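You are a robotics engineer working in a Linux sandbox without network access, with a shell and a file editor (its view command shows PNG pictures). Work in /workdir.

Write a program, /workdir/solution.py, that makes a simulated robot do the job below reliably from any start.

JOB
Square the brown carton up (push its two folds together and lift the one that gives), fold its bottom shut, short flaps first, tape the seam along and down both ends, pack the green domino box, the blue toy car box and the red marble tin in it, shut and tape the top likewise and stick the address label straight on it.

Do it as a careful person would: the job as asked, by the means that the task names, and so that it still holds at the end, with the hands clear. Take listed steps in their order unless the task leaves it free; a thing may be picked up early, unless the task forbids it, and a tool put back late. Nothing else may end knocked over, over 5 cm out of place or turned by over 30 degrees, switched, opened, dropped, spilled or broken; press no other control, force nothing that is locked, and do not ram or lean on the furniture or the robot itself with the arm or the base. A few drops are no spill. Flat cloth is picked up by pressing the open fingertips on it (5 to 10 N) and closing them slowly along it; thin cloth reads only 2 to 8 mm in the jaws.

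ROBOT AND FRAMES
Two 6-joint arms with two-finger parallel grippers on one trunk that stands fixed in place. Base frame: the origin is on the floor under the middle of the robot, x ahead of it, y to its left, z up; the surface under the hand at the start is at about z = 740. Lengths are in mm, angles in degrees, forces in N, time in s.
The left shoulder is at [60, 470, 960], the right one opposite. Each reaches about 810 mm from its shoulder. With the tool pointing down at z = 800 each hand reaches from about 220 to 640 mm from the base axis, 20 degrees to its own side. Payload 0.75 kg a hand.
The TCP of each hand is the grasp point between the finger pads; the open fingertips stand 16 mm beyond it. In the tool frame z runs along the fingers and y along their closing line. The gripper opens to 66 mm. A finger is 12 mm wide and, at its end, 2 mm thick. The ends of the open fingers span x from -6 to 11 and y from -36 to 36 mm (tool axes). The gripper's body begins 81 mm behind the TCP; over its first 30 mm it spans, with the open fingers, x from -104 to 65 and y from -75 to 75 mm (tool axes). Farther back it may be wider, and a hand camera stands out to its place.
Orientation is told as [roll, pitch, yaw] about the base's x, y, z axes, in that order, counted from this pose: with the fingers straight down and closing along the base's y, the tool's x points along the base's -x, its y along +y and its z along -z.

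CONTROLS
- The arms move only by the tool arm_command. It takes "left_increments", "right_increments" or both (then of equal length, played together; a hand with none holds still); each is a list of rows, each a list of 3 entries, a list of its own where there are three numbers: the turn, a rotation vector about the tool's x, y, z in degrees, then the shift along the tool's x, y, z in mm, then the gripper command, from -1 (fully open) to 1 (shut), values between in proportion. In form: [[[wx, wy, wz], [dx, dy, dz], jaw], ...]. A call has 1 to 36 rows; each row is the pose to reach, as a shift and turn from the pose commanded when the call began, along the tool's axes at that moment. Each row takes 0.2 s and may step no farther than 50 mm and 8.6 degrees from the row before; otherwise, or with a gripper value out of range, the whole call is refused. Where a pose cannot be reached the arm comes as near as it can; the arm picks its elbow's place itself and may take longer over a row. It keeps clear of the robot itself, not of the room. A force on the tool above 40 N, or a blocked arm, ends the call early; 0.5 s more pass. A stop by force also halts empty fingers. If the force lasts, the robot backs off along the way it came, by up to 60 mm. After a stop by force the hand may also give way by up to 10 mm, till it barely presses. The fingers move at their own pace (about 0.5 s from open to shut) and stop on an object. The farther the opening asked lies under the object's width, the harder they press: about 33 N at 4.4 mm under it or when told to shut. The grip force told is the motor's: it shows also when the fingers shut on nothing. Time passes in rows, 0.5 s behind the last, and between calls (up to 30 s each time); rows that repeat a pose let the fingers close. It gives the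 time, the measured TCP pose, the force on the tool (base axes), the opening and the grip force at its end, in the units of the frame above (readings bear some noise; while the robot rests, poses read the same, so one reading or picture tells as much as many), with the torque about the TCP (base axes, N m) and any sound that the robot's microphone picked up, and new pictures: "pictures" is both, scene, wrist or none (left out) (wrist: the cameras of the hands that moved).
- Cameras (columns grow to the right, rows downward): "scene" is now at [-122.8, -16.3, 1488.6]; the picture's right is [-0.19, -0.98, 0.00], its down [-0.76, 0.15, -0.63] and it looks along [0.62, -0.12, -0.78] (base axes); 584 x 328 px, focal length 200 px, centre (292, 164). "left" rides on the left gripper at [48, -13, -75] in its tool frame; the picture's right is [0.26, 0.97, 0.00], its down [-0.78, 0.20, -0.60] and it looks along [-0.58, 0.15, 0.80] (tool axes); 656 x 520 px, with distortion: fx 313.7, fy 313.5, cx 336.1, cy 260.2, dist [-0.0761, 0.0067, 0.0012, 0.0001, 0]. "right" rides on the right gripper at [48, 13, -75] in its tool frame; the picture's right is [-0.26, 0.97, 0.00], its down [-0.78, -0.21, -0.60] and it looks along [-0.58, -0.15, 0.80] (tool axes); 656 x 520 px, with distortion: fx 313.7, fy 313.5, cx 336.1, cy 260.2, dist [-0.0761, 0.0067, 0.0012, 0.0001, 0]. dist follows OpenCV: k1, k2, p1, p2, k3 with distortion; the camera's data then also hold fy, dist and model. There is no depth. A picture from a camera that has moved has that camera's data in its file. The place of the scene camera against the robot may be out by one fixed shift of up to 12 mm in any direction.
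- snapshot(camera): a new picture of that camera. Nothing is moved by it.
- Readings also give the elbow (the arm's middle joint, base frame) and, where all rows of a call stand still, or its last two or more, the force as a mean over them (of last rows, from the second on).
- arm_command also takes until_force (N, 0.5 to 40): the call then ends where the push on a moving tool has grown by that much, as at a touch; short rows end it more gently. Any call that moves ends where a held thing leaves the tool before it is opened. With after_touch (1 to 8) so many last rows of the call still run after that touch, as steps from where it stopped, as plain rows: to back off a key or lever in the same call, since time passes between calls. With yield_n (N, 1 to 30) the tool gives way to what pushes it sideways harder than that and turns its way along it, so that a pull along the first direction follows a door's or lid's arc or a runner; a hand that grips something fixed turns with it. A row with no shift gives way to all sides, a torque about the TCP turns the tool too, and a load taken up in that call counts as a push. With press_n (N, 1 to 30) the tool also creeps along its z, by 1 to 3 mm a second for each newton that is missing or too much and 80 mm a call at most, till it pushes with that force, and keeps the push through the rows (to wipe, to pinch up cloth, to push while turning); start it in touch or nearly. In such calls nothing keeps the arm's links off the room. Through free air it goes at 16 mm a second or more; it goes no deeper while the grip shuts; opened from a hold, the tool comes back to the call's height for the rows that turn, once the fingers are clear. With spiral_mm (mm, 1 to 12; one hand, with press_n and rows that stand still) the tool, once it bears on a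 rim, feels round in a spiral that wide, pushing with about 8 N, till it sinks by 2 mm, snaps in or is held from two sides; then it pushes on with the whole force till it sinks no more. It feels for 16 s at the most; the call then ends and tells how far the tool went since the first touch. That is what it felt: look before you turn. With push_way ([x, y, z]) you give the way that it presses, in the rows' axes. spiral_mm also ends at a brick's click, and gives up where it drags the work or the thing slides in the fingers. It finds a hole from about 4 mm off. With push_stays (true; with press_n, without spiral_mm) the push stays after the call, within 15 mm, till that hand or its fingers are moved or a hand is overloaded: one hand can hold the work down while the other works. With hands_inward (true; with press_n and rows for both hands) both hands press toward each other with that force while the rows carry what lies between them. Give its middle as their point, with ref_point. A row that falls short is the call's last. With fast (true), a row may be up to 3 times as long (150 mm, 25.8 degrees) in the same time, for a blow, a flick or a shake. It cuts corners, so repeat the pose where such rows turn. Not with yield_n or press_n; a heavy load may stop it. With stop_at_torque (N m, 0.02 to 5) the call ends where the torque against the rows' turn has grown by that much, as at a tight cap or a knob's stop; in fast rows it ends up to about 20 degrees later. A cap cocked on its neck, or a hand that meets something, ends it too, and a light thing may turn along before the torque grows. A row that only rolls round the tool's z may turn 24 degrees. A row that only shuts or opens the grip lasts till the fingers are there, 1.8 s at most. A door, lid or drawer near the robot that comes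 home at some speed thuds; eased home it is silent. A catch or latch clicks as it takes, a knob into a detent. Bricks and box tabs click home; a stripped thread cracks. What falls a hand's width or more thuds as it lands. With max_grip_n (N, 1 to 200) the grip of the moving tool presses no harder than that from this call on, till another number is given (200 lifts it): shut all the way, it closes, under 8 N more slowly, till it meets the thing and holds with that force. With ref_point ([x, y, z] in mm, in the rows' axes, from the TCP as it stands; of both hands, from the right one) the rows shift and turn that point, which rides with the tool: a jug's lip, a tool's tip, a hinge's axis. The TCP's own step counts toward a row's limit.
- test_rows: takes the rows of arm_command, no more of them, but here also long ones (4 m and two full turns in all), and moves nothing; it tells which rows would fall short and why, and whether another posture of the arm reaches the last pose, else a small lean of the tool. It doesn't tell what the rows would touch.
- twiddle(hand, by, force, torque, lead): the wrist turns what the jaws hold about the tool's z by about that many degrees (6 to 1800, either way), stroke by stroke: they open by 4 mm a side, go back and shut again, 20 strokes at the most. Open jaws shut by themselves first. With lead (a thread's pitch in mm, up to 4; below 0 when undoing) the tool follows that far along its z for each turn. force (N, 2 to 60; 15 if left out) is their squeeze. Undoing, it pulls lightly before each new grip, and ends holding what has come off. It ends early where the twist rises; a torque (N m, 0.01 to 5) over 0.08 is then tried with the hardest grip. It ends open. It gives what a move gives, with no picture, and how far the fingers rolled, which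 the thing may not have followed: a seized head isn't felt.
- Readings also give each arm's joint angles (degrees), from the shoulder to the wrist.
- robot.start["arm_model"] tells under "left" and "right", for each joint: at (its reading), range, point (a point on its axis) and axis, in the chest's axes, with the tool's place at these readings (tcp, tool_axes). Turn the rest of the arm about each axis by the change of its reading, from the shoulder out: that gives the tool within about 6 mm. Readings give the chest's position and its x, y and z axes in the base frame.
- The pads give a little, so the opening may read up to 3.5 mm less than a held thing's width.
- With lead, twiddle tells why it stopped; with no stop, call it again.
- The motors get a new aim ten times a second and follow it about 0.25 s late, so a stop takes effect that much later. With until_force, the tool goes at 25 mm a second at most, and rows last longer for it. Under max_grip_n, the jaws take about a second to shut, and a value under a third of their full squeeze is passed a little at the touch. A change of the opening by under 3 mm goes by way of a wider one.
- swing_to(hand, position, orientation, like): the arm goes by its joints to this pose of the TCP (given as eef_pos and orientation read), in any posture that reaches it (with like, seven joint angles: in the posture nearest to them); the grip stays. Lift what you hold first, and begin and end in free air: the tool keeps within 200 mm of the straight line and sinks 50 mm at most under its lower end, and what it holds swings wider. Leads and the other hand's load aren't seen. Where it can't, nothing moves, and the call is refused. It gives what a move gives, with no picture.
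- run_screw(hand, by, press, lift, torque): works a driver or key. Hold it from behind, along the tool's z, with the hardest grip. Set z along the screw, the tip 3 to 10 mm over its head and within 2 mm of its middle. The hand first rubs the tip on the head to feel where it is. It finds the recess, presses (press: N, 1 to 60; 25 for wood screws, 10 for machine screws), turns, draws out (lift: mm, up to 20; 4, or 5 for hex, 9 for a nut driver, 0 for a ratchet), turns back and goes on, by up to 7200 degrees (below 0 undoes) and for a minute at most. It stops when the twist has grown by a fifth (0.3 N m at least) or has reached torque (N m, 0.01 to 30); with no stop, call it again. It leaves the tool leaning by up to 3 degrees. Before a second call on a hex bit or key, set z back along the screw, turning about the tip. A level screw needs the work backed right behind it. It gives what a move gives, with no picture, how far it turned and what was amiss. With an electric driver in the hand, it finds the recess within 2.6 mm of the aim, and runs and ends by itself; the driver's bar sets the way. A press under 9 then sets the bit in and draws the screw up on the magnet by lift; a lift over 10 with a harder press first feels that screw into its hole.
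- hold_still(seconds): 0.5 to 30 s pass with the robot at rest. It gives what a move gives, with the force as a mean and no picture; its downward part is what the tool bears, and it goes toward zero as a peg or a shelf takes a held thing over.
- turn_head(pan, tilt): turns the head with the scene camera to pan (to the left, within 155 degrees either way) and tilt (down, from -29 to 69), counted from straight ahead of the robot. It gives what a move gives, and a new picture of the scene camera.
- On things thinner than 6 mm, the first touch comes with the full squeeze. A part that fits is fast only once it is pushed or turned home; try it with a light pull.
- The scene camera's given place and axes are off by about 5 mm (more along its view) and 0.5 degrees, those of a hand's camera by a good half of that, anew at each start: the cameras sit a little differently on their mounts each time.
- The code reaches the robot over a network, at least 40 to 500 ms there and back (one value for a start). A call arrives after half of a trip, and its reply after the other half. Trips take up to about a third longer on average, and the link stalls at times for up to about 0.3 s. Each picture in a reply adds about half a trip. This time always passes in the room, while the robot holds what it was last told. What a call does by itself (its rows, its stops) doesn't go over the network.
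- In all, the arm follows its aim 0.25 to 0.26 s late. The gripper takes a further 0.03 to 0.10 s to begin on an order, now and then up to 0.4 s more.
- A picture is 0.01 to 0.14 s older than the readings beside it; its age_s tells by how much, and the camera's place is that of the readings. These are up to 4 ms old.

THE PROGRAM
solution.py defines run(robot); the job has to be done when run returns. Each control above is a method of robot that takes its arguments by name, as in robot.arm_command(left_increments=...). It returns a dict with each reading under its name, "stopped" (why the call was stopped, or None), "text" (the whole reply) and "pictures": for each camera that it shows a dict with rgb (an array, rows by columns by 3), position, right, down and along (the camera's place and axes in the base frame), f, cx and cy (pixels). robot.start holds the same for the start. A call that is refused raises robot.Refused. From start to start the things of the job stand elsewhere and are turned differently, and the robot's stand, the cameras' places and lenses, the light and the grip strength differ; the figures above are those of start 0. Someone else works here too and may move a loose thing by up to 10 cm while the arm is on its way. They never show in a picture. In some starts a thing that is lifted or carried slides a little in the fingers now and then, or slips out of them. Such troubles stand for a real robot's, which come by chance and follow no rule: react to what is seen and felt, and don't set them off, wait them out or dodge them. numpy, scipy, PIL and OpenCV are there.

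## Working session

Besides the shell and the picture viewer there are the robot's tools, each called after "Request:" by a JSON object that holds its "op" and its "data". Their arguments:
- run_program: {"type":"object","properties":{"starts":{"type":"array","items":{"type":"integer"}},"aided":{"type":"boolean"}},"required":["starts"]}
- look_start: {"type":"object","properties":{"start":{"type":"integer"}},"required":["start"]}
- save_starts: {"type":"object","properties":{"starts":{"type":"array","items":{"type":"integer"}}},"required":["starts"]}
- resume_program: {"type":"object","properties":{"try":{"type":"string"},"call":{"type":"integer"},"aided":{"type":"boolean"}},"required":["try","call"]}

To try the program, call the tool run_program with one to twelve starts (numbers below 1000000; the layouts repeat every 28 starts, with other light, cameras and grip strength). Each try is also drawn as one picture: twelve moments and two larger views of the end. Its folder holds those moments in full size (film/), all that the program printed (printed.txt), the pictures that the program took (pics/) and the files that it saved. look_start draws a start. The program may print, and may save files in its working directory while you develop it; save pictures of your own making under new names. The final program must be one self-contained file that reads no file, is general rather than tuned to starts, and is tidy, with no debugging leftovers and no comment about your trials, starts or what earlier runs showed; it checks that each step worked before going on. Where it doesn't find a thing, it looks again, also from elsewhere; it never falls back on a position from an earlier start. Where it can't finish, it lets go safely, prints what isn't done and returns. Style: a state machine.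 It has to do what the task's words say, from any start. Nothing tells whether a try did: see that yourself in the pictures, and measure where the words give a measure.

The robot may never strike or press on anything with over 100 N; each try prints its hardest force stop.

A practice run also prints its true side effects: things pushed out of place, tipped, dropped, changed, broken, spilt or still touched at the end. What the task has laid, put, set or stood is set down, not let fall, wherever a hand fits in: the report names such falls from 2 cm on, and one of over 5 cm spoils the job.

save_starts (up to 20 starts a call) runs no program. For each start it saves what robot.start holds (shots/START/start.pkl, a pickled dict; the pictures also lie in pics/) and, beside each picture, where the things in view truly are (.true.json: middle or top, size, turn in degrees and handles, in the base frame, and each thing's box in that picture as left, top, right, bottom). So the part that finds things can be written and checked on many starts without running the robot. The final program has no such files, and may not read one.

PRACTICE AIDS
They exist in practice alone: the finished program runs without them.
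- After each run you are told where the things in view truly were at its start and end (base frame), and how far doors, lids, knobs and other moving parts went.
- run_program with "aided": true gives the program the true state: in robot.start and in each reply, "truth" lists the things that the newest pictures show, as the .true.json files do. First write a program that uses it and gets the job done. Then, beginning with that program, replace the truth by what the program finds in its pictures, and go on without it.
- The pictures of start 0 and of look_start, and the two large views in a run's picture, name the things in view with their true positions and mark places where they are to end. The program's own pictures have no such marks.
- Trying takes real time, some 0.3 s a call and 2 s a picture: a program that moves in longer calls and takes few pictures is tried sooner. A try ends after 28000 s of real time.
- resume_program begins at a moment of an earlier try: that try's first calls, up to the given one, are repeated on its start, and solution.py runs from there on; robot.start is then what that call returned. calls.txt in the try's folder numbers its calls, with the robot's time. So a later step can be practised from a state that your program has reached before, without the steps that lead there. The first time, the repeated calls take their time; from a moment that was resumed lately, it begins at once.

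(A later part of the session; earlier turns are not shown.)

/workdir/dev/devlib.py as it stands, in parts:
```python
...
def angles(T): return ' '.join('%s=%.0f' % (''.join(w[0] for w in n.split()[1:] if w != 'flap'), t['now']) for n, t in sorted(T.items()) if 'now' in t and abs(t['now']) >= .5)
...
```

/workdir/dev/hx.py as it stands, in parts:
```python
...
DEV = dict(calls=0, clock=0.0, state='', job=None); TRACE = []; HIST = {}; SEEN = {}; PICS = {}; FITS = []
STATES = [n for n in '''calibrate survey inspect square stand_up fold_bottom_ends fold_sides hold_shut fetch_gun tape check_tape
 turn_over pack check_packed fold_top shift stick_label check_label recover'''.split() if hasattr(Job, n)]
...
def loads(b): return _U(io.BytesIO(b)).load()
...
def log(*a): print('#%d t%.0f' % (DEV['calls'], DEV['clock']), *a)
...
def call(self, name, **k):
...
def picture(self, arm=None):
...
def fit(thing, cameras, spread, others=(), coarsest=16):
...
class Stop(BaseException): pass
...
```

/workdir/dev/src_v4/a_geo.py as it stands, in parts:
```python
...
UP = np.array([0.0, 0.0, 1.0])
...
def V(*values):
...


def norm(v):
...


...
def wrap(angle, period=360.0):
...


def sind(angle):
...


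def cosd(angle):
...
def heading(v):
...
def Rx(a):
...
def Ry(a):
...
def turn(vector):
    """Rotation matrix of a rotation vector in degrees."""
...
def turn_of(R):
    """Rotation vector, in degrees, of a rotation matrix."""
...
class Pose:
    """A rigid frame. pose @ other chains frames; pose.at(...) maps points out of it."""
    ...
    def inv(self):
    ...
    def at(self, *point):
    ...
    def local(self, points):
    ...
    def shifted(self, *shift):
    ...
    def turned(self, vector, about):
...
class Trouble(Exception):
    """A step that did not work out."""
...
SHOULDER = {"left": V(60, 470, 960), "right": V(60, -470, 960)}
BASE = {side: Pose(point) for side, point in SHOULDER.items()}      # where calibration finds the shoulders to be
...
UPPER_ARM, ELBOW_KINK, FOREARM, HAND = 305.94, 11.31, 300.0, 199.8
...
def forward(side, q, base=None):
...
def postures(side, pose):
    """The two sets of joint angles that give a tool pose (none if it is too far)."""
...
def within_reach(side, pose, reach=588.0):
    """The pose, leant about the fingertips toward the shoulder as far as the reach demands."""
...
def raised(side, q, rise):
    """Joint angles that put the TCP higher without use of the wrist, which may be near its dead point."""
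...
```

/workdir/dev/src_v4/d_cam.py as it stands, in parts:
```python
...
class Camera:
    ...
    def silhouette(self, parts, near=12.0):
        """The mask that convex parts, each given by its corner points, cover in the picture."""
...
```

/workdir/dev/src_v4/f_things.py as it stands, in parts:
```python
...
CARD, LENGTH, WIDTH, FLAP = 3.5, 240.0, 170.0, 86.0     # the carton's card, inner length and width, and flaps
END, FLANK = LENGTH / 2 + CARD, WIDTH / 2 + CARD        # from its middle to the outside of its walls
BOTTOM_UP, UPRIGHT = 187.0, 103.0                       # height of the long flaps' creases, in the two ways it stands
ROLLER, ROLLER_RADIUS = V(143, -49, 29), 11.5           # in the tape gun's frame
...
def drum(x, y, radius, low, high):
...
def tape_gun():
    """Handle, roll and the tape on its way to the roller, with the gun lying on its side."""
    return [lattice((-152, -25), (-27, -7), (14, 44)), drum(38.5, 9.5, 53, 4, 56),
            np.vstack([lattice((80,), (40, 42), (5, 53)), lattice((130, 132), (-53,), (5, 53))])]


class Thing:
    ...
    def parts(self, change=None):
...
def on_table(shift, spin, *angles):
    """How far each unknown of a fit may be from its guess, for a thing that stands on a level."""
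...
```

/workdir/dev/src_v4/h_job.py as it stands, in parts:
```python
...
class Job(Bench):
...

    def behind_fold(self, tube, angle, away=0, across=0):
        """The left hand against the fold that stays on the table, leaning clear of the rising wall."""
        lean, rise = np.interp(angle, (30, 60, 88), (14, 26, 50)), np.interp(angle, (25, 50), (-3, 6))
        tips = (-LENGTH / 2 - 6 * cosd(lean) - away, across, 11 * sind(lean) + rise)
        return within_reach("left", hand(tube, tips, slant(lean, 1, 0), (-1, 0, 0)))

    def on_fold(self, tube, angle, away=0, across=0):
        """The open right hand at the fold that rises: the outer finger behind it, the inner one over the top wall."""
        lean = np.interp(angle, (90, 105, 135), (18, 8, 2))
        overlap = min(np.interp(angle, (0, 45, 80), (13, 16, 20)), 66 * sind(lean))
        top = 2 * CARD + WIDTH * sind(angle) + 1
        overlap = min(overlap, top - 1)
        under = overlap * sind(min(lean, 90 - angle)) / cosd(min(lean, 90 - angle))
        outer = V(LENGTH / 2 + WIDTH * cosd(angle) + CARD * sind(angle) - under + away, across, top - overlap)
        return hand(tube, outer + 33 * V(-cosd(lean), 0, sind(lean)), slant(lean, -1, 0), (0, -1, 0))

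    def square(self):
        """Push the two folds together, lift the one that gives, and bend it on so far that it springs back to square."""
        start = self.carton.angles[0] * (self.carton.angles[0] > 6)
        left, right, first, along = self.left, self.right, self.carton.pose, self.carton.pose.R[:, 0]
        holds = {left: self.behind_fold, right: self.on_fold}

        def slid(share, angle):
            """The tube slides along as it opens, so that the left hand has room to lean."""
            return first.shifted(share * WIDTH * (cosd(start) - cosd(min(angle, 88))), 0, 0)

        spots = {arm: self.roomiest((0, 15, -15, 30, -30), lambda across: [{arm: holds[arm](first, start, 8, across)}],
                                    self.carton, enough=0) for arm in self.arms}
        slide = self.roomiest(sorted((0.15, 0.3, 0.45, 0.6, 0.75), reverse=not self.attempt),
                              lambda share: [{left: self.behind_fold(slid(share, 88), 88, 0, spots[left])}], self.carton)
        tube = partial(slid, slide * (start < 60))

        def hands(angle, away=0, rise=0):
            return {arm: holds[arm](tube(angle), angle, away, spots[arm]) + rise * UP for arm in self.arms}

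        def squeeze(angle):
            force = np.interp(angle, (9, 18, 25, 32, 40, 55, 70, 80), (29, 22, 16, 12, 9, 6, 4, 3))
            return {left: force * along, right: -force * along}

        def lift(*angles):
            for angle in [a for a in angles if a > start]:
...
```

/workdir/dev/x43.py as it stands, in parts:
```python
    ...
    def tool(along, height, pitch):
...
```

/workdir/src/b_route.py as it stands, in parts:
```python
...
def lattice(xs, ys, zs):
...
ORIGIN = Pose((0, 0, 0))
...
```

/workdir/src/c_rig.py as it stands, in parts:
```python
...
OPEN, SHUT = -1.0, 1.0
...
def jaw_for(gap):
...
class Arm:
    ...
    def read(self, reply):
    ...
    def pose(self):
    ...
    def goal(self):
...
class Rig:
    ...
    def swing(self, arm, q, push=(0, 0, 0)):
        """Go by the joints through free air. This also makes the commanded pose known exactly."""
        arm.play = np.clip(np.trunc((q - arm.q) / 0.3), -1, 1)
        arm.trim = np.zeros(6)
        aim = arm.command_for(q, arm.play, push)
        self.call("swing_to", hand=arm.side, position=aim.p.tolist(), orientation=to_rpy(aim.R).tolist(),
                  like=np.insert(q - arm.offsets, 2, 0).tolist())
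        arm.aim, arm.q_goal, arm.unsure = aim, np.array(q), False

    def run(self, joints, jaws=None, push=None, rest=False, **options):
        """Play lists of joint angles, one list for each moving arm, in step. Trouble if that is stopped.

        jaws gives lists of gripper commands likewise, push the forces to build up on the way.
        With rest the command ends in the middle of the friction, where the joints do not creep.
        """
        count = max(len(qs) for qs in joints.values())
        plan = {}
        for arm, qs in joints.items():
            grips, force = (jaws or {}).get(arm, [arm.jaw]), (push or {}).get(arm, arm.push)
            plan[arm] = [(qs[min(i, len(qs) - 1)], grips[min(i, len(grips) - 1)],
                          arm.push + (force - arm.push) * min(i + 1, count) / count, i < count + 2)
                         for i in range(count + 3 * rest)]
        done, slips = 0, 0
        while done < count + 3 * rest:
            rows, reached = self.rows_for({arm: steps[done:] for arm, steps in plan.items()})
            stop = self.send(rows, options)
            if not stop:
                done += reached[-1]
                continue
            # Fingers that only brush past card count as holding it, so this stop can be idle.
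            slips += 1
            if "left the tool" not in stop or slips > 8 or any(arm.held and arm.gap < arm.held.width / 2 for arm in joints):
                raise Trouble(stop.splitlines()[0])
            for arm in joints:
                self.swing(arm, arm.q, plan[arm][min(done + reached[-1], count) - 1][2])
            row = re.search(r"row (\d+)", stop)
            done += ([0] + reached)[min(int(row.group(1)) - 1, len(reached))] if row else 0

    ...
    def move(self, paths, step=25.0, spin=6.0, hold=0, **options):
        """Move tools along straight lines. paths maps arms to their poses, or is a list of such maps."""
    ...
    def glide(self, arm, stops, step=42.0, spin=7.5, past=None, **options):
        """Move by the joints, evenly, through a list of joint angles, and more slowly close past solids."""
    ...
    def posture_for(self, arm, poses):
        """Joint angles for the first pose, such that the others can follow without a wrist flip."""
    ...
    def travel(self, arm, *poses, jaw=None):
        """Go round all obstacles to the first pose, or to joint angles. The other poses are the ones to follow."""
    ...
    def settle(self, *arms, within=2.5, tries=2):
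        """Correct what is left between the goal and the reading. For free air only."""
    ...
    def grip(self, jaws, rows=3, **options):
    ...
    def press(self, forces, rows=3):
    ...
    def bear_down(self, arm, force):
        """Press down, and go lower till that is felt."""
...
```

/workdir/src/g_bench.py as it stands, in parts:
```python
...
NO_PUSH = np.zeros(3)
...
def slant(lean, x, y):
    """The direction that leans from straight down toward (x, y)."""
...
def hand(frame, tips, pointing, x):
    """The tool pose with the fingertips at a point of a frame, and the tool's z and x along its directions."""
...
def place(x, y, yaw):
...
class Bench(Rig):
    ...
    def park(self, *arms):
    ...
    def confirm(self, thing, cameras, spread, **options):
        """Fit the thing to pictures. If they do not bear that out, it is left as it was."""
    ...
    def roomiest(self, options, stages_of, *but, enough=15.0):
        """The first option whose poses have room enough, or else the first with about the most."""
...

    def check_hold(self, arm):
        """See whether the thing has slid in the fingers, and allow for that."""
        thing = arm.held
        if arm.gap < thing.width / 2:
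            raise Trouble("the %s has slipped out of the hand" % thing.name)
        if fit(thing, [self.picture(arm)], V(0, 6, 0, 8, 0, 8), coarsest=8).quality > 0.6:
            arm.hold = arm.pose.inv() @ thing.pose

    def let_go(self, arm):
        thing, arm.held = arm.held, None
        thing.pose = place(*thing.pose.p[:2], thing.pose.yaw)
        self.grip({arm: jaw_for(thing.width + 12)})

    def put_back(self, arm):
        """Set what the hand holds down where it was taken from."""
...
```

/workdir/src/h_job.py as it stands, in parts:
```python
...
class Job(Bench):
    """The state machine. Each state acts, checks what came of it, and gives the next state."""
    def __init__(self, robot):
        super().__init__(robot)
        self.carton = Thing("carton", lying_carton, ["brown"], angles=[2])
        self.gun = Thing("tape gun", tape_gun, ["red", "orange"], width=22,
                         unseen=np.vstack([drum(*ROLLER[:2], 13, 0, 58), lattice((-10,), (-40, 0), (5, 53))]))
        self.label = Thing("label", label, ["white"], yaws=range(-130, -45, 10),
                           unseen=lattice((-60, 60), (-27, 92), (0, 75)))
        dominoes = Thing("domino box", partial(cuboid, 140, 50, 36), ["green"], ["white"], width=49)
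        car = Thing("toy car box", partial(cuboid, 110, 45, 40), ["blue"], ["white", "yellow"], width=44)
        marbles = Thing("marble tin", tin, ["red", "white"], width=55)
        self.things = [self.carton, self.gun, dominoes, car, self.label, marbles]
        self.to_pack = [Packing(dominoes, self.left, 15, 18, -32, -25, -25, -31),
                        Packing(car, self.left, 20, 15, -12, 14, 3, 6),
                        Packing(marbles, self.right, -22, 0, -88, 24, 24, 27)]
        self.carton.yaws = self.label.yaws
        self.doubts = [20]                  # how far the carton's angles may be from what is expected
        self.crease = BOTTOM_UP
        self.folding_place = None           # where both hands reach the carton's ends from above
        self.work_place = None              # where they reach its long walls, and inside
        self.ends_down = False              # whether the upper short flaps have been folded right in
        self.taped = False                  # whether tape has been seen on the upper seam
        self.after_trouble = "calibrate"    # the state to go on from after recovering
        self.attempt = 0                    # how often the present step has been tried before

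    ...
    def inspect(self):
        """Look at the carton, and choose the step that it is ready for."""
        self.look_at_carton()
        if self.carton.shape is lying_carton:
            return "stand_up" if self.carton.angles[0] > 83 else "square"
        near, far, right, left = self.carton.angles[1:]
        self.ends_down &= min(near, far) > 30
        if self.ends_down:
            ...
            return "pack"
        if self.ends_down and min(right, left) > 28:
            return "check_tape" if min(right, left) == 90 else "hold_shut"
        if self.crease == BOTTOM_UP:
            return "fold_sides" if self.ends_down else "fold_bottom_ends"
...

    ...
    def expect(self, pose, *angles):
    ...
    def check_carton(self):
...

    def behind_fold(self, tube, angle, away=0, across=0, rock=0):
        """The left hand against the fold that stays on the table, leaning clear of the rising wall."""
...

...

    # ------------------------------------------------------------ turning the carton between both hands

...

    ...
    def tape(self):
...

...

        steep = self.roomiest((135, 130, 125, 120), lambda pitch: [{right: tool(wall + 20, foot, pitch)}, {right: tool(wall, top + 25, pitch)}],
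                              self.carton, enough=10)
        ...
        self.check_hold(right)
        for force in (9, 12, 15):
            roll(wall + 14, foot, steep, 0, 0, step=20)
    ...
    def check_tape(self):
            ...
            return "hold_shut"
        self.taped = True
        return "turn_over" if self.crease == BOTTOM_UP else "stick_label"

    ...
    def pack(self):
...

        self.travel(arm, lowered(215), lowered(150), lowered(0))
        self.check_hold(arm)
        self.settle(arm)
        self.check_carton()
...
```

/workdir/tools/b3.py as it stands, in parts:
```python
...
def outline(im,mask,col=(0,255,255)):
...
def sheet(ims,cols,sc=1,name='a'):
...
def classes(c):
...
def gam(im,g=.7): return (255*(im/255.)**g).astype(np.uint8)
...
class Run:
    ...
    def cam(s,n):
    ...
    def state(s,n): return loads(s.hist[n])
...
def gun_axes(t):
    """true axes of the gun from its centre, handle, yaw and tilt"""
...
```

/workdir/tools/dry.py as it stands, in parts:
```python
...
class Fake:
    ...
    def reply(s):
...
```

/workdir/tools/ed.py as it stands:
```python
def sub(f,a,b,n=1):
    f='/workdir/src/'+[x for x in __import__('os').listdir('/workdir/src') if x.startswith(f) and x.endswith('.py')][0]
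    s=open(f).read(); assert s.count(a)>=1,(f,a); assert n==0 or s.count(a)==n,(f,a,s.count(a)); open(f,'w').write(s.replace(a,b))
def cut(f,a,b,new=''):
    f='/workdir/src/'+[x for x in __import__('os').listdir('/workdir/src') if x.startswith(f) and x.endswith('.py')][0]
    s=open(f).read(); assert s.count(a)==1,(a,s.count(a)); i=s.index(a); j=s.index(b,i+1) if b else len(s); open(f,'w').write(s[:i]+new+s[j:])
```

View /workdir/view/a.png

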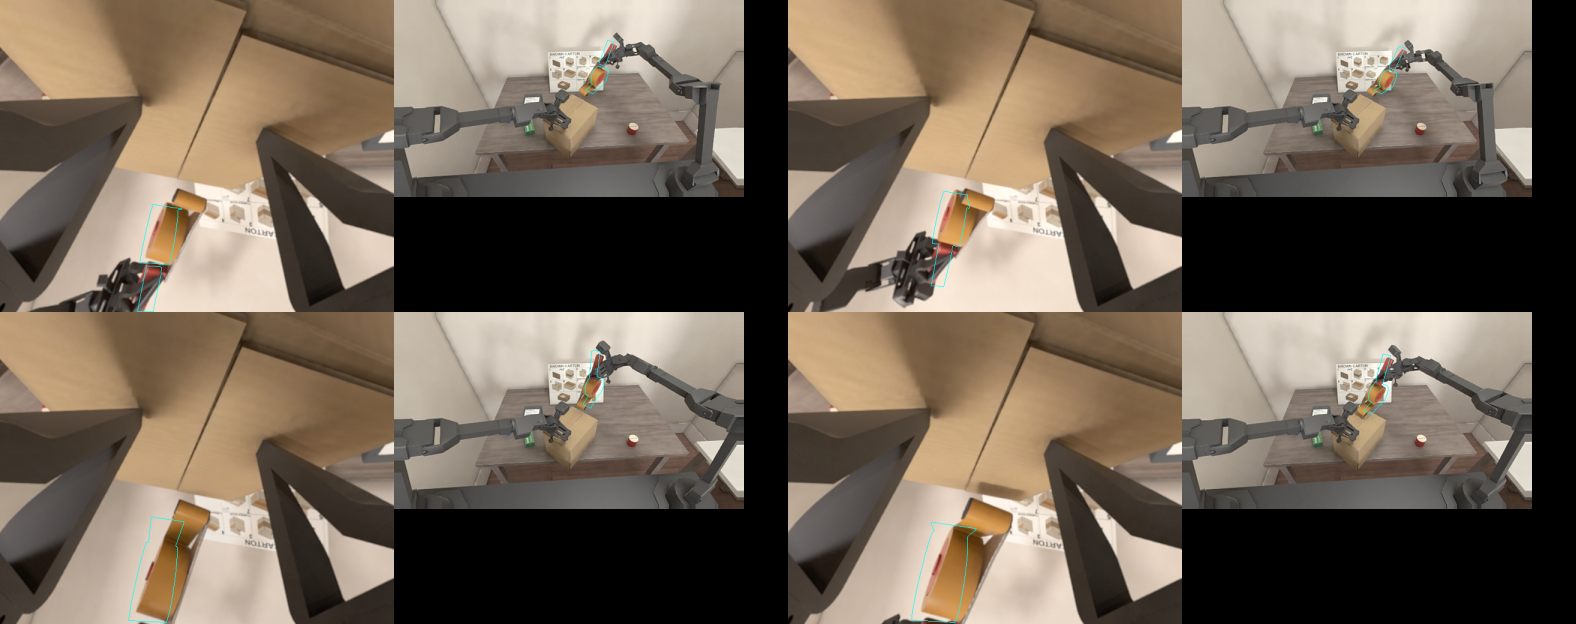

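```bash
cd /workdir && cat > /tmp/t.py <<'EOF'
exec(open('/workdir/tools/b3.py').read())
S=Run('070/25').state(155)['job']; R=Run('075/25'); ims=[]
def front(): return tape_gun()+[drum(*ROLLER[:2],ROLLER_RADIUS,5,53)]
for n in (157,161,165,169):
    cams=[R.cam(n+i) for i in range(3)]; G0=Pose(*R.T[n]['things']['tape gun'][:2])
    tg={x['name']:x for x in R.T[n+2]['truth']}['red tape gun']; Rt=gun_axes(tg)(G0.R); Gt=Pose(V(*tg['centre'])-Rt@V(0,0,29),Rt)
    for name,cs in (('L',cams[1:2]),('LS',cams[1:]),('RLS',cams)):
      for shape in (tape_gun,front):
        g=S['gun']; g.shape=shape; g.pose=G0
        m=fit(g,cs,V(2,12,2,10,3,8),S['carton'].parts(),16)
        print(n,name,shape.__name__,'q%.2f s%.2f'%m,'rot err',turn_of(Gt.R.T@g.pose.R),'roller err',S['carton'].pose.R.T@(g.pose.at(ROLLER)-Gt.at(ROLLER)),'tcp',g.pose.local(forward('right',R.T[n]['arms']['right']['q']).p))
        if name=='LS' and shape is front: ims+=[outline(gam(cams[1].rgb),cams[1].silhouette(g.parts()))[260:,150:450],classes(cams[1])[260:,150:450]]
sheet(ims,4,1.2)
EOF
python3 /tmp/t.py
```

```text
157 L tape_gun q0.71 s0.62 rot err [-6.8  3.6 14.1] roller err [ 23.7  12.  -22.4] tcp [-44.2  -5.2  14.1]
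157 L front q0.81 s0.63 rot err [-5.6  0.4  2.4] roller err [11.7  3.7 -1.5] tcp [-35.5 -23.9  18.7]
157 LS tape_gun q0.73 s0.60 rot err [-7.5  4.1 11.7] roller err [ 11.8  11.8 -21.1] tcp [-48.2  -1.1  12.2]
157 LS front q0.83 s0.61 rot err [-6.4  0.8  1.3] roller err [ 5.7  3.  -0.7] tcp [-37.9 -21.4  17.2]
157 RLS tape_gun q0.47 s0.55 rot err [-7.9  2.9  5.5] roller err [  0.8   9.5 -20.6] tcp [-56.  -11.7  12.8]
157 RLS front q0.51 s0.57 rot err [-3.1 -2.   0.3] roller err [-5.7 -0.2 -2.1] tcp [-45.2 -16.1  20.7]
161 L tape_gun q0.70 s0.60 rot err [-7.6  4.2  0.2] roller err [-3.6 11.  -7.4] tcp [-48.7 -21.7  12.9]
161 L front q0.80 s0.56 rot err [-4.   0.7  3. ] roller err [13.8  4.2 -0.5] tcp [-30.  -21.5  20.2]
161 LS tape_gun q0.72 s0.55 rot err [-8.5  7.3  8. ] roller err [  8.1  18.3 -19.4] tcp [-46.7 -12.5   9.7]
161 LS front q0.84 s0.58 rot err [-6.5  1.   0.3] roller err [4.5 2.3 0. ] tcp [-36.7 -22.1  17.2]
161 RLS tape_gun q0.52 s0.55 rot err [-5.9  1.3  3. ] roller err [ -5.5   6.1 -11.8] tcp [-51.1 -14.2  16.4]
161 RLS front q0.59 s0.59 rot err [-1.8 -3.4 -0.6] roller err [-7.6 -2.5  0.2] tcp [-45.5 -17.3  23.2]
165 L tape_gun q0.66 s1.00 rot err [-1.7  1.1 11.1] roller err [  9.1   5.3 -14. ] tcp [-49.5   8.3  14.9]
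165 L front q0.92 s1.00 rot err [-1.8 -0.3  3.6] roller err [12.   2.9 -0.9] tcp [-42.6 -21.2  19. ]
165 LS tape_gun q0.67 s0.91 rot err [-2.8  1.3  9.1] roller err [  4.1   5.3 -13. ] tcp [-49.7   6.4  14.9]
165 LS front q0.90 s0.89 rot err [-2.6 -0.1  1.9] roller err [ 6.5  2.2 -0.1] tcp [-42.2 -21.   18.6]
165 RLS tape_gun q0.61 s0.57 rot err [-2.6 -0.3  2.1] roller err [ 0.   1.9 -4.7] tcp [-46.4 -13.9  18.3]
165 RLS front q0.70 s0.59 rot err [-2.4 -0.8  0.9] roller err [-2.2  0.9 -1.9] tcp [-44.2 -15.5  19.1]
169 L tape_gun q0.67 s0.98 rot err [-6.7  3.5 13.4] roller err [ 11.3   9.8 -22.7] tcp [-50.5   7.9  12.9]
169 L front q0.77 s0.97 rot err [-4.2 -0.5  2.5] roller err [ 6.5  2.6 -2.5] tcp [-39.7 -19.8  20.8]
169 LS tape_gun q0.70 s0.89 rot err [-6.6  3.9 14. ] roller err [ 12.7  10.5 -22.6] tcp [-49.7   8.2  12.1]
169 LS front q0.77 s0.87 rot err [-4.6 -0.3  2.2] roller err [ 4.9  2.2 -2.6] tcp [-40.3 -19.   20.2]
169 RLS tape_gun q0.43 s0.62 rot err [-6.9  3.   6. ] roller err [  4.7   9.9 -21.5] tcp [-56.8 -11.1  13.7]
169 RLS front q0.56 s0.60 rot err [-3.6 -1.6 -0.3] roller err [-6.5 -0.9 -2.3] tcp [-44.9 -16.5  20.5]
```

View /workdir/view/a.png

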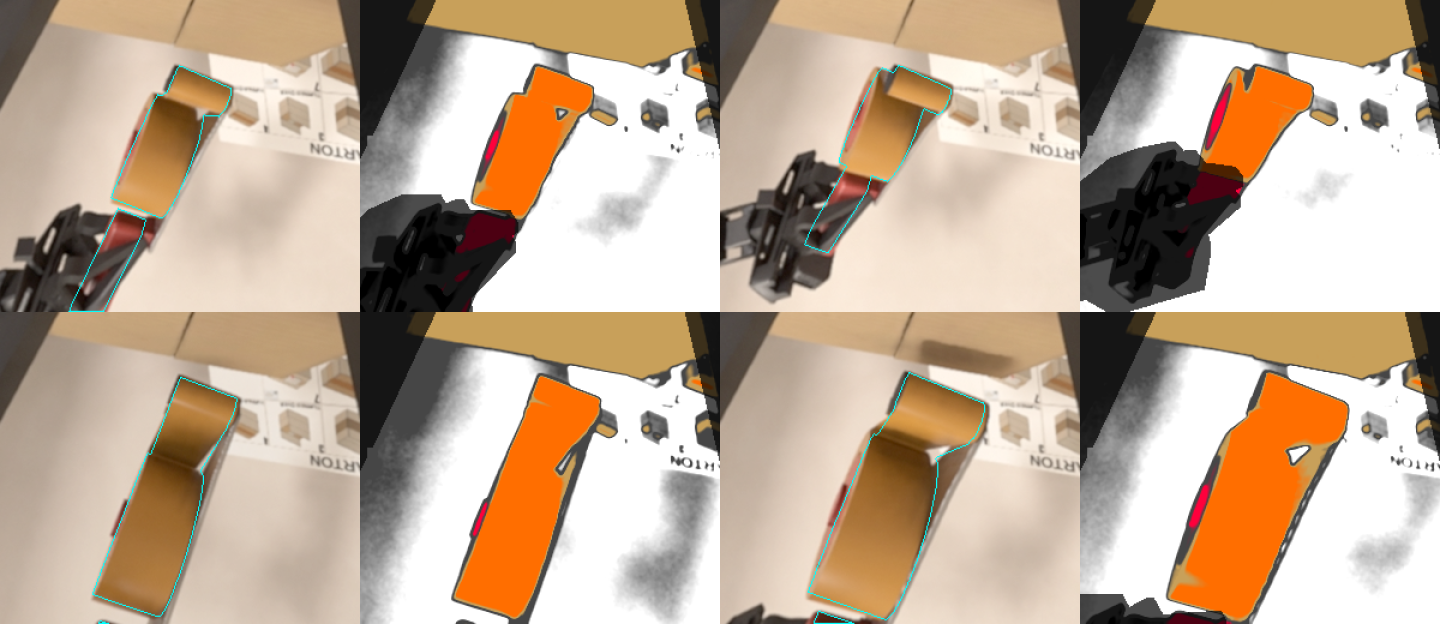

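```bash
cd /workdir && cat > /tmp/t.py <<'EOF'
exec(open('/workdir/tools/b3.py').read())
S=Run('070/25').state(155)['job']; R=Run('075/25'); ims=[]
def front(): return tape_gun()+[drum(*ROLLER[:2],ROLLER_RADIUS,5,53)]
def cross(): return tape_gun()+[lattice((153,154),(-56,-42),(5,53)), lattice((136,150),(-60,-59),(5,53))]
def cross2(): return tape_gun()+[lattice((153,154),(-56,-42),(5,53)), lattice((132,154),(-49,-50),(5,53))]
for n in (161,165,169):
    cams=[R.cam(n+i) for i in range(3)]; G0=Pose(*R.T[n]['things']['tape gun'][:2])
    tg={x['name']:x for x in R.T[n+2]['truth']}['red tape gun']; Rt=gun_axes(tg)(G0.R); Gt=Pose(V(*tg['centre'])-Rt@V(0,0,29),Rt)
    for name,cs in (('L',cams[1:2]),('LS',cams[1:])):
      for shape in (front,cross,cross2):
        g=S['gun']; g.shape=shape; g.pose=G0
        m=fit(g,cs,V(0,12,0,10,0,6),S['carton'].parts(),16)
        print(n,name,shape.__name__,'q%.2f s%.2f'%m,'rot err',turn_of(Gt.R.T@g.pose.R),'roller err',S['carton'].pose.R.T@(g.pose.at(ROLLER)-Gt.at(ROLLER)),'tcp',g.pose.local(forward('right',R.T[n]['arms']['right']['q']).p))
for r in ('070/25','070/7','066/14','067/7'):
    R=Run(r)
    for f in [f for f in R.fits if f['by']=='confirm' and loads(f['thing']).name=='tape gun'][:2]:
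        tg={x['name']:x for x in R.T[f['n']]['truth']}['red tape gun']; out=[]
        for shape in (tape_gun,front,cross,cross2):
            g=loads(f['thing']); g.shape=shape; m=fit(g,[R.cam(p) for p in f['pics']],f['spread'],f['others'])
            out.append('q%.2f %s %.1f'%(m[0],g.pose.local(tg['centre'])[:2],wrap(g.pose.yaw-tg['yaw'])))
        print(r,f['n'],*out,sep=' | ')
EOF
python3 /tmp/t.py
```

```text
161 L front q0.73 s0.59 rot err [-0.1 -2.5  0.9] roller err [-0.8  1.5  1.1] tcp [-39.8 -17.   24. ]
161 L cross q0.73 s0.61 rot err [-0.1 -2.4  0.9] roller err [0.3 1.3 2.2] tcp [-38.2 -17.   23.9]
161 L cross2 q0.71 s0.59 rot err [-0.1 -2.1  0.9] roller err [0.8 2.2 2.7] tcp [-37.6 -17.   23.8]
161 LS front q0.75 s0.59 rot err [-0.1 -2.4  0.9] roller err [-0.9  1.6  1. ] tcp [-39.9 -17.   23.8]
161 LS cross q0.75 s0.61 rot err [-0.1 -2.2  0.9] roller err [0.  1.5 1.9] tcp [-38.6 -17.   23.4]
161 LS cross2 q0.74 s0.58 rot err [-0.1 -1.8  0.9] roller err [0.3 2.4 2.2] tcp [-38.4 -17.   23.1]
165 L front q0.83 s1.00 rot err [ 0.2 -1.3  0.1] roller err [-4.1  1.  -0.3] tcp [-43.3 -17.   20.1]
165 L cross q0.78 s1.00 rot err [ 0.2 -1.6  0.1] roller err [-4.1  0.5 -0. ] tcp [-43.  -17.   20.5]
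165 L cross2 q0.76 s1.00 rot err [ 0.2 -1.2  0.1] roller err [-4.1  1.2 -0. ] tcp [-43.  -17.   19.8]
165 LS front q0.83 s0.89 rot err [ 0.2 -1.6  0.1] roller err [-4.1  0.9 -0.3] tcp [-43.3 -17.   20.7]
165 LS cross q0.78 s0.90 rot err [ 0.2 -1.5  0.1] roller err [-4.1  0.7 -0. ] tcp [-43.  -17.   20.4]
165 LS cross2 q0.77 s0.89 rot err [ 0.2 -1.4  0.1] roller err [-4.1  1.1 -0. ] tcp [-43.1 -17.   20.3]
169 L front q0.67 s0.98 rot err [ 0.3 -3.   0.6] roller err [-3.4  1.  -1.8] tcp [-43.3 -17.   24.9]
169 L cross q0.68 s0.98 rot err [ 0.3 -3.8  0.6] roller err [-3.7 -0.1 -2.6] tcp [-44.  -17.   26.5]
169 L cross2 q0.68 s0.98 rot err [ 0.3 -2.9  0.6] roller err [-3.3  1.3 -1.5] tcp [-43.1 -17.   25. ]
169 LS front q0.68 s0.88 rot err [ 0.3 -3.   0.6] roller err [-3.4  0.9 -1.9] tcp [-43.4 -17.   24.8]
169 LS cross q0.69 s0.89 rot err [ 0.3 -3.3  0.6] roller err [-3.6  0.3 -2.4] tcp [-43.9 -17.   25.3]
169 LS cross2 q0.68 s0.89 rot err [ 0.3 -2.5  0.6] roller err [-3.3  1.6 -1.5] tcp [-43.1 -17.   24.1]
070/25 | 133 | q0.86 [-2.2 -4.4] 0.1 | q0.86 [-2.2 -4.6] 0.3 | q0.87 [-2.2 -4.6] 0.3 | q0.84 [-2.1 -4.5] 0.2
070/25 | 145 | q0.86 [-2.  -3.8] 0.1 | q0.85 [-1.9 -4.2] 0.4 | q0.86 [-1.8 -4.2] 0.4 | q0.84 [-1.8 -3.9] 0.1
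070/7 | 138 | q0.91 [-1.6  0.5] 0.1 | q0.88 [-1.3  0.4] 0.2 | q0.89 [-1.4  0.4] 0.2 | q0.89 [-1.5  0.4] 0.2
070/7 | 152 | q0.89 [-1.9  0.7] 0.0 | q0.88 [-1.2  0.4] 0.2 | q0.89 [-1.5  0.4] 0.2 | q0.86 [-1.7  0.7] -0.0
066/14 | 154 | q0.91 [-11.6   2.1] 0.0 | q0.90 [-11.6   2.1] 0.1 | q0.90 [-11.6   2.1] 0.1 | q0.90 [-11.6   2.1] 0.1
066/14 | 166 | q0.92 [-12.1   2.7] -0.0 | q0.90 [-12.    2.4] 0.2 | q0.91 [-12.    2.4] 0.2 | q0.90 [-12.1   2.5] 0.1
067/7 | 148 | q0.89 [-1.7  0.2] 0.1 | q0.87 [-1.3 -0.1] 0.4 | q0.88 [-1.4 -0. ] 0.4 | q0.87 [-1.6  0.3] 0.2
067/7 | 161 | q0.88 [-1.4 -0.3] 0.2 | q0.86 [-1.1 -0.7] 0.5 | q0.87 [-1.1 -0.7] 0.4 | q0.86 [-1.  -0.4] 0.2
```

```bash
cd /workdir && cat > /tmp/e.py <<'EOF'
exec(open('/workdir/tools/ed.py').read())
cut('h_', '''    def behind_fold(self''', '''    # ------------------------------------------------------------ turning the carton''', '''    def behind_fold(self, tube, angle, away=0, across=0):
        """The left hand against the fold that stays on the table, leaning clear of the rising wall."""
        lean, rise = np.interp(angle, (30, 60, 88), (14, 26, 50)), np.interp(angle, (25, 50), (-3, 6))
        tips = (-LENGTH / 2 - 6 * cosd(lean) - away, across, 11 * sind(lean) + rise)
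        return within_reach("left", hand(tube, tips, slant(lean, 1, 0), (-1, 0, 0)))

    def on_fold(self, tube, angle, away=0, across=0, overlap=20):
        """The open right hand at the fold that rises: the outer finger behind it, the inner one over the top wall."""
        lean = np.interp(angle, (0, 25, 90, 105, 135), (22, 18, 18, 8, 2))
        overlap = min(overlap, np.interp(angle, (0, 45, 80), (13, 16, 20)), 66 * sind(lean))
        top = 2 * CARD + WIDTH * sind(angle) + 1
        under = overlap * sind(min(lean, 90 - angle)) / cosd(min(lean, 90 - angle))
        outer = V(LENGTH / 2 + WIDTH * cosd(angle) + CARD * sind(angle) - under + away, across, top - overlap)
        return hand(tube, outer + 33 * V(-cosd(lean), 0, sind(lean)), slant(lean, -1, 0), (0, -1, 0))

    def lift_fold(self, start, last, overlap, most_force):
        """Push the two folds together and lift the one that gives. Gives the hands' poses as a function of the angle."""
        left, right, first, along = self.left, self.right, self.carton.pose, self.carton.pose.R[:, 0]
        holds = {left: self.behind_fold, right: partial(self.on_fold, overlap=overlap)}

        def slid(share, angle):
            """The tube slides along as it opens, so that the left hand has room to lean."""
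            return first.shifted(share * WIDTH * (cosd(start) - cosd(min(angle, 88))), 0, 0)

        spots = {arm: self.roomiest((0, 15, -15, 30, -30), lambda across: [{arm: holds[arm](first, start, 8, across)}],
                                    self.carton, enough=0) for arm in self.arms}
        slide = self.roomiest(sorted((0.15, 0.3, 0.45, 0.6, 0.75), reverse=not self.attempt),
                              lambda share: [{left: self.behind_fold(slid(share, 88), 88, 0, spots[left])}], self.carton)
        tube = partial(slid, slide * (start < 60))

        def hands(angle, away=0, rise=0):
            return {arm: holds[arm](tube(angle), angle, away, spots[arm]) + rise * UP for arm in self.arms}

        def squeeze(angle):
            force = min(np.interp(angle, (9, 18, 25, 32, 40, 55, 70, 80), (29, 22, 16, 12, 9, 6, 4, 3)), most_force)
            return {left: force * along - np.interp(angle, (25, 40), (7, 0)) * UP, right: -force * along}

        for arm in self.arms:
            self.travel(arm, *(stage[arm] for stage in (hands(start, 10, 70), hands(start), hands(last))), jaw=SHUT if arm is left else OPEN)
        self.move(hands(start, 10, 22))
        self.settle(left, right, within=1.5)
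        self.check_carton()
        self.move(hands(start, 10), step=5)
        self.settle(right, within=1)
        self.move(hands(start, -3), step=4)
        self.press(squeeze(start), rows=6)
        stops = [start] + [angle for angle in (9, 18, 25, 32, 40, 55, 70, 88) if start < angle <= last]
        for lower, upper in zip(stops, stops[1:]):
            self.move([hands((lower + upper) / 2), hands(upper)], step=7, spin=4, push=squeeze(upper))
        self.expect(tube(last), last)
        return hands

    def let_fold_down(self, hands, first, last):
        along = self.carton.pose.R[:, 0]
        self.move([hands(angle) for angle in np.linspace(first, last, 6)], step=10, push={self.left: 4 * along, self.right: -4 * along})
        self.move([hands(last, 10), hands(last, 10, 50)], step=10, push={arm: NO_PUSH for arm in self.arms})
        self.carton.angles[0] = last

    def loosen(self):
        """Open the flat tube a little, for good. It gives most easily to a fingertip right at the level of the crease."""
        hands = self.lift_fold(FLAT, 32, (7, 9.5, 5, 13, 7)[self.attempt], 20 + 4 * self.attempt)
        self.let_fold_down(hands, 32, 12)
        return "inspect"

    def square(self):
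        """Raise the fold, and bend the tube on so far that it springs back to square."""
        left, right, start, along = self.left, self.right, self.carton.angles[0], self.carton.pose.R[:, 0]

        def bend(first, last, push):
            self.move({right: [hands(angle)[right] for angle in np.linspace(first, last, 7)[1:]]}, step=9, push={right: push})

        hands = self.lift_fold(start, 88, 20, 20)
        if not self.confirm(self.carton, [self.picture()], on_table(15, 8, 15)) or self.carton.angles[0] < 74:
            self.let_fold_down(hands, 88, start)
            raise Trouble("the fold does not rise")
        self.press({left: NO_PUSH})
        self.bear_down(right, 13)
        self.move({left: [left.goal.shifted(0, 0, -20), left.goal.shifted(0, 0, -110) + 40 * UP]}, step=12)
        self.park(left)
        most = 137 + 3 * self.attempt
        for back in (92, 86):
            bend(90, 110, -along - 8 * UP)
            bend(110, most, -5 * UP)
            bend(most, back, -3 * UP)
        self.move({right: [hands(86, 6, 15)[right], hands(86, 30, 70)[right]]}, step=10, push={right: NO_PUSH})
        self.carton.angles[0] = 86
        return "inspect"

''')
sub('h_', '''            return "stand_up" if self.carton.angles[0] > 83 else "square"
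''', '''            return "stand_up" if self.carton.angles[0] > 82 else "square" if self.carton.angles[0] > 8 else "loosen"
''')
sub('h_', 'angles=[2])', 'angles=[FLAT])')
sub('f_', '''BOTTOM_UP, UPRIGHT =''', '''FLAT = 2.0                                              # the angle between its walls as it comes
BOTTOM_UP, UPRIGHT =''')
sub('h_', '''        if self.ends_down and min(right, left) > 28:
            return "check_tape" if min(right, left) == 90 else "hold_shut"
''', '''        if self.ends_down and min(right, left) > 28:
            return "check_tape" if min(right, left) > 75 else "hold_shut"
''')
sub('h_', '''        self.taped = True
''', '''        self.taped, self.carton.angles[3:] = True, 90
''')
# gun
sub('f_', '''    """Handle, roll and the tape on its way to the roller, with the gun lying on its side."""''', '''    """Handle, roll, the tape on its way to the roller, and the roller, with the gun lying on its side."""''')
sub('f_', '''lattice((130, 132), (-53,), (5, 53))])]''', '''lattice((130, 132), (-53,), (5, 53))]), drum(*ROLLER[:2], ROLLER_RADIUS, 5, 53)]''')
cut('g_', '''    def check_hold(self''', '''    def let_go''', '''    def check_hold(self, arm, *viewers):
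        """See whether the thing has slid or turned in the fingers, and allow for that."""
        thing = arm.held
        if arm.gap < thing.width / 2:
            raise Trouble("the %s has slipped out of the hand" % thing.name)
        if self.confirm(thing, [self.picture(viewer) for viewer in viewers], V(0, 10, 0, 10, 0, 6)):
            arm.hold = arm.pose.inv() @ thing.pose

''')
sub('h_', '''        self.check_hold(arm)
''', '''        self.check_hold(arm, arm)
''')
cut('h_', '''        steep = self.roomiest((135''', '''        for force in (9, 12, 15)''', '''        way = ((wall, top + 40, 90), (wall + 20, top, 120), (0, top, 90), (-wall, top, 38), (-wall, foot, 28))
        self.travel(right, *(tool(*stop) for stop in way))
        self.check_hold(right, left, None)
        steep = self.roomiest((135, 130, 125, 120), lambda pitch: [{right: tool(wall + 20, foot, pitch)}, {right: tool(wall, top + 25, pitch)}],
                              self.carton, enough=10)
        self.move({right: tool(wall + 24, top + 25, steep)})
''')
sub('c_', '''        self.call("swing_to", hand''', '''        reply = self.call("swing_to", hand''')
sub('c_', '''                  like=np.insert''', '''                          like=np.insert''')
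sub('c_', '''aim, np.array(q), False''', '''aim, np.array(q), bool(reply["stopped"])''')
sub('c_', 'slips > 8', 'slips > 12')
EOF
python3 /tmp/e.py; sed -i 's/calibrate survey inspect square/calibrate survey inspect loosen square/' dev/hx.py; sed -n 70,120p tools/dry.py
```

```text
    if 'level' in k: thing.pose=CUR['job'].carton.pose+105*UP; return Match(1.,1.)
    t=CUR['T'].get(NAMES[thing.name]) or EXTRA.get(str(CUR['s']),{}).get(thing.name) or (dict(centre=[569,-466,0],yaw=10) if thing.name=='tape gun' else dict(centre=[505,-45],yaw=-90))
    thing.pose=Pose(V(*t['centre'][:2],740),Rz(t['yaw'])); return Match(1.,1.)
Job.calibrate=lambda self:'survey'
def recover(self): raise SystemExit
Job.recover=recover
if __name__=='__main__':
  import multiprocessing as mp, time
  args=[a for a in sys.argv[1:] if a.isdigit()]
  for a in sys.argv[1:]:
    if a.startswith('stop='): setattr(Job,a[5:],lambda self:'done')
  def one(s):
    STAT.clear(); CUR.clear(); CUR.update(s=s,T=truth0(s)); r=Fake(s); job=CUR['job']=Job(r); t0=time.process_time()
    try: job.work('calibrate')
    except SystemExit: print('  ^ start',s)
    if args: print(s,'calls',r.calls,'rows',r.rows,'pics',r.pics,'time %.0f'%(r.rows*.2+r.calls*.9+r.pics*2),'cpu %.0f'%(time.process_time()-t0))
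    return {k:STAT[k] for k in CUR.get('bad',{})}
  res=mp.Pool(2).map(one,list(map(int,args)) or range(28),1); LINES=''.join(open(f).read() for f in sorted(glob.glob('/workdir/src/[a-y]_*.py'))).split('\n')
  for key in dict.fromkeys(k for r in res for k in r):
    v=sorted(r[key] for r in res if key in r); print(*key,' '.join('%.0f@%d'%x[:2] for x in v[:6]),'(%d)'%len(v),'|',LINES[v[0][2]-1].strip()[:60])
```

```bash
cd /workdir && python3 - <<'EOF'
s=open('tools/dry.py').read()
s=s.replace("Job.calibrate=lambda","""_ch=Job.check_hold
def check_hold(self,arm,*v):
    if arm.held is self.gun and os.environ.get('DROOP'):
        G=arm.hold; arm.hold=G.turned(float(os.environ['DROOP'])*G.R[:,1],np.zeros(3))
    else: _ch(self,arm,*v)
Job.check_hold=check_hold
Job.calibrate=lambda""")
open('tools/dry.py','w').write(s)
EOF
time DROOP=13 python3 tools/dry.py 7 25 2>&1 | tail -40
```

```text
tape: the right hand cannot reach [ 617. -206. 1094.]
  ^ start 7
7 calls 90 rows 949 pics 30 time 331 cpu 7
tape: the right hand cannot reach [ 625. -194. 1093.]
  ^ start 25
25 calls 92 rows 1008 pics 30 time 344 cpu 7
square l slack 1@25 (1) | hands = self.lift_fold(start, 88, 20, 20)
real	0m8.260s
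user	0m14.780s
sys	0m0.197s
```

```bash
cd /workdir && cat > /tmp/t.py <<'EOF'
exec(open('/workdir/tools/b3.py').read())
BASE['right']=Pose(SHOULDER['right'])
for crease in (187,103):
  for x in (385,425):
    for droop in (0,13):
        g=hand(ORIGIN, (-28, -17, 7), slant(36, 1, 0), (1, 0, 0)).inv(); hold=g.turned(droop*g.R[:,1],np.zeros(3))
        C=place(x,-55,-35).shifted(0,-10,0); top=crease+1.75; wall=END+11.5; foot=top-45
        T=lambda a,h,p: C@Pose((a,0,h),Ry(p)@Rx(90))@Pose(-ROLLER)@hold.inv()
        d=lambda *s: norm(T(*s).at(0,0,-HAND)-SHOULDER['right'])
        q=lambda *s: (postures('right',T(*s)) or [np.zeros(6)])[0]
        print(crease,x,droop,'|',*['%d: %.0f %.0f %.0f |'%(p,d(wall+14,foot,p),d(wall,top+20,p),d(wall+24,top+25,p)) for p in (135,130,125,120)], 'rest',*['%.0f/%.0f'%(d(*s),q(*s)[4]) for s in ((wall,top+40,90),(0,top+11,90),(-50,top+11,85),(-END,top+11,60),(-wall,top,38),(-wall,foot,28),(-wall,foot,58),(-wall-34,top+60,55))])
EOF
python3 /tmp/t.py; grep -n "tape" dev/e3[0-9].py | grep -i "def\|#" | head -20
```

```text
187 385 0 | 135: 560 566 585 | 130: 552 561 579 | 125: 543 555 573 | 120: 534 549 566 | rest 514/48 462/33 459/33 494/54 517/69 516/72 476/52 546/68
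187 385 13 | 135: 602 610 628 | 130: 593 604 622 | 125: 584 598 616 | 120: 575 592 609 | rest 556/67 506/54 503/53 538/71 562/84 561/86 519/66 591/88
187 425 0 | 135: 599 604 623 | 130: 590 598 617 | 125: 581 592 610 | 120: 571 584 602 | rest 544/52 485/36 477/33 498/50 514/64 512/68 478/47 546/64
187 425 13 | 135: 641 647 666 | 130: 632 641 659 | 125: 622 634 652 | 120: 612 627 644 | rest 585/74 529/57 521/55 542/68 559/79 556/82 522/63 591/85
103 385 0 | 135: 549 546 564 | 130: 538 537 556 | 125: 526 528 546 | 120: 514 519 536 | rest 469/35 416/18 413/17 456/47 495/65 508/71 448/47 507/60
103 385 13 | 135: 589 588 606 | 130: 577 579 597 | 125: 565 569 587 | 120: 552 560 577 | rest 509/51 459/38 456/38 499/60 538/77 551/82 489/58 551/75
103 425 0 | 135: 589 585 604 | 130: 577 576 594 | 125: 565 567 585 | 120: 553 557 574 | rest 501/39 442/22 434/18 461/42 492/61 503/67 451/42 506/56
103 425 13 | 135: 628 627 645 | 130: 616 617 635 | 125: 604 607 625 | 120: 591 597 614 | rest 540/56 484/41 476/39 504/57 535/73 546/78 492/54 550/72
```

```bash
cd /workdir && cat > dev/x44.py <<'EOF'

from scipy.optimize import least_squares
def gun_true(job):
    t = {t['name']: t for t in TRACE[-1]['truth'] or []}.get('red tape gun')
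    if not t: return None
    R0 = job.gun.pose.R
    def f(v):
        R = turn(v) @ R0; return np.r_[(R @ V(-93, -19, 0) - (V(*t['handles'][0]) - t['centre'])) / 3, wrap(heading(R[:, 0]) - t['yaw']) * np.hypot(*R[:2, 0]), np.degrees(np.arccos(R[2, 2])) - t['tilt']]
    R = turn(least_squares(f, np.zeros(3)).x) @ R0; return Pose(V(*t['centre']) - R @ V(0, 0, 29), R)
def tape(self):
    right = self.right
    self.put_back(right)
    for x, z, lean in CONFIGS:
        self.gun.pose = place(*SEEN['red tape gun']['centre'][:2], SEEN['red tape gun']['yaw']) + V(2, 4, 0)
        grasp = hand(ORIGIN, (x, -17, z), slant(lean, 1, 0), (1, 0, 0))
        q = self.posture_for(right, [self.gun.pose @ grasp])
        self.glide(right, [raised('right', q, 70)], jaws={right: [jaw_for(44)]}, rest=True); self.settle(right, within=1.5)
        self.glide(right, [q], step=8); self.settle(right, within=2); self.grip({right: SHUT})
        G = gun_true(self); out = ['tips', G.local(right.tips).round(), 'gap', right.gap, 'grip', self.call('hold_still', seconds=0.5)['right_grip_force']]
        right.held, right.hold, self.taken_at = self.gun, right.pose.inv() @ G, right.q
        self.rise(right, 80, step=20, push={right: 3.5 * UP})
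        for s in (0, 1, 3):
            if s: self.call('hold_still', seconds=s)
            G = gun_true(self); out.append(turn_of(self.gun.pose.R.T @ G.R)[1].round(1) if G else None)
        log('cfg', x, z, lean, *out)
        self.rise(right, -66); self.rise(right, -15, step=3, push={right: NO_PUSH}); self.let_go(right); self.rise(right, 70)
    raise Stop()
Job.tape = tape
CONFIGS = [(-28, 7, 36), (-28, 13, 36), (-28, 19, 36), (-28, 25, 36), (-23, 7, 36), (-23, 14, 36), (-28, 4, 36), (-26, 7, 24), (-26, 14, 24), (-26, 7, 10), (-26, 16, 10), (-34, 14, 36)]
EOF
tools/mk x=x44.py 070/25:155
```

```text
070_start25 155
built 02:05:45
```

Request:
{"op": "resume_program", "data": {"try": "070_start25", "call": 155, "aided": true}}

```text
start 25: the program ran to its end; ended at 1409 s after 566 calls; force stops 2, the hardest at 40 N; side effects: carton back bottom is still touched; carton front bottom is still touched; pc gun is still touched; picture: runs/076_start25/film.png
truly, at the start (base frame, mm): green domino box middle [492.0, 203.0, 758.0], turned 16.0 degrees; brown carton inside top [460.0, -45.0, 828.0], turned -90.0 degrees; blue toy car box middle [572.0, 318.0, 760.0], turned 139.0 degrees; red marble tin middle [410.0, -420.0, 766.0], turned -90.0 degrees; address label middle [623.0, 190.0, 815.0], turned -90.0 degrees; brown carton back bottom flap middle [411.0, -215.0, 752.0], turned to 0.0 degrees (shut 90.0, open 0.0); brown carton front bottom flap middle [411.0, -45.0, 742.0], turned to 0.0 degrees (shut 90.0, open 0.0); brown carton left bottom flap middle [415.0, -10.0, 749.0], turned to 0.0 degrees (shut 90.0, open 0.0); brown carton back wall middle [505.0, -215.0, 752.0], turned to 178.0 degrees (shut 90.0, open 0.0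); brown carton left wall middle [505.0, -10.0, 749.0], turned to 2.0 degrees (shut 90.0, open 0.0); brown carton back top flap middle [599.0, -215.0, 752.0], turned to 0.0 degrees (shut 90.0, open 0.0); brown carton front top flap middle [599.0, -45.0, 742.0], turned to 0.0 degrees (shut 90.0, open 0.0); brown carton left top flap middle [595.0, -10.0, 749.0], turned to 0.0 degrees (shut 90.0, open 0.0)
truly, at the end (base frame, mm): brown carton middle [335.0, -118.0, 876.0], turned -42.0 degrees; green domino box middle [492.0, 203.0, 758.0], turned 16.0 degrees; brown carton inside top [393.0, -53.0, 921.0], turned -42.0 degrees; blue toy car box middle [572.0, 318.0, 760.0], turned 139.0 degrees; red marble tin middle [410.0, -420.0, 766.0], turned -90.0 degrees; address label middle [623.0, 190.0, 815.0], turned -90.0 degrees; brown carton left bottom flap middle [336.0, -4.0, 923.0], turned to 90.0 degrees (shut 90.0, open 0.0); red tape gun middle [728.0, -518.0, 769.0], turned -1.0 degrees; brown carton back bottom flap middle [427.0, -25.0, 928.0], turned to 89.5 degrees (shut 90.0, open 0.0); brown carton left wall middle [306.0, 26.0, 876.0], turned to 87.7 degrees (shut 90.0, open 0.0); brown carton front bottom flap middle [364.0, -86.0, 927.0], turned to 90.2 degrees (shut 90.0, open 0.0); brown carton back wall middle [457.0, 6.0, 877.0], turned to 92.3 degrees (shut 90.0, open 0.0); brown carton right bottom flap middle [455.0, -107.0, 923.0], turned to 91.9 degrees (shut 90.0, open 0.0); brown carton left top flap middle [307.0, 26.0, 786.0], turned to -0.0 degrees (shut 90.0, open 0.0); brown carton back top flap middle [458.0, 7.0, 783.0], turned to -1.0 degrees (shut 90.0, open 0.0); brown carton front top flap middle [338.0, -116.0, 783.0], turned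 to 3.1 degrees (shut 90.0, open 0.0)
truly, parts that move: brown carton back bottom flap turns from 90 (shut) to 0 (open) degrees: 0 at the start, 0 to 90.3 on the way, 89.5 at the end; brown carton front bottom flap turns from 90 (shut) to 0 (open) degrees: 0 at the start, 0 to 90.4 on the way, 90.2 at the end; brown carton left bottom flap turns from 90 (shut) to 0 (open) degrees: 0 at the start, 0 to 92.6 on the way, 90 at the end; brown carton back wall turns from 90 (shut) to 0 (open) degrees: 178 at the start, 92 to 178 on the way, 92.3 at the end; brown carton left wall turns from 90 (shut) to 0 (open) degrees: 2 at the start, 2 to 88 on the way, 87.7 at the end; brown carton back top flap turns from 90 (shut) to 0 (open) degrees: 0 at the start, -3.4 to 0.5 on the way, -1 at the end; brown carton front top flap turns from 90 (shut) to 0 (open) degrees: 0 at the start, 0 to 6.5 on the way, 3.1 at the end; brown carton left top flap turns from 90 (shut) to 0 (open) degrees: 0 at the start, 0 to 0 on the way, -0 at the end
```

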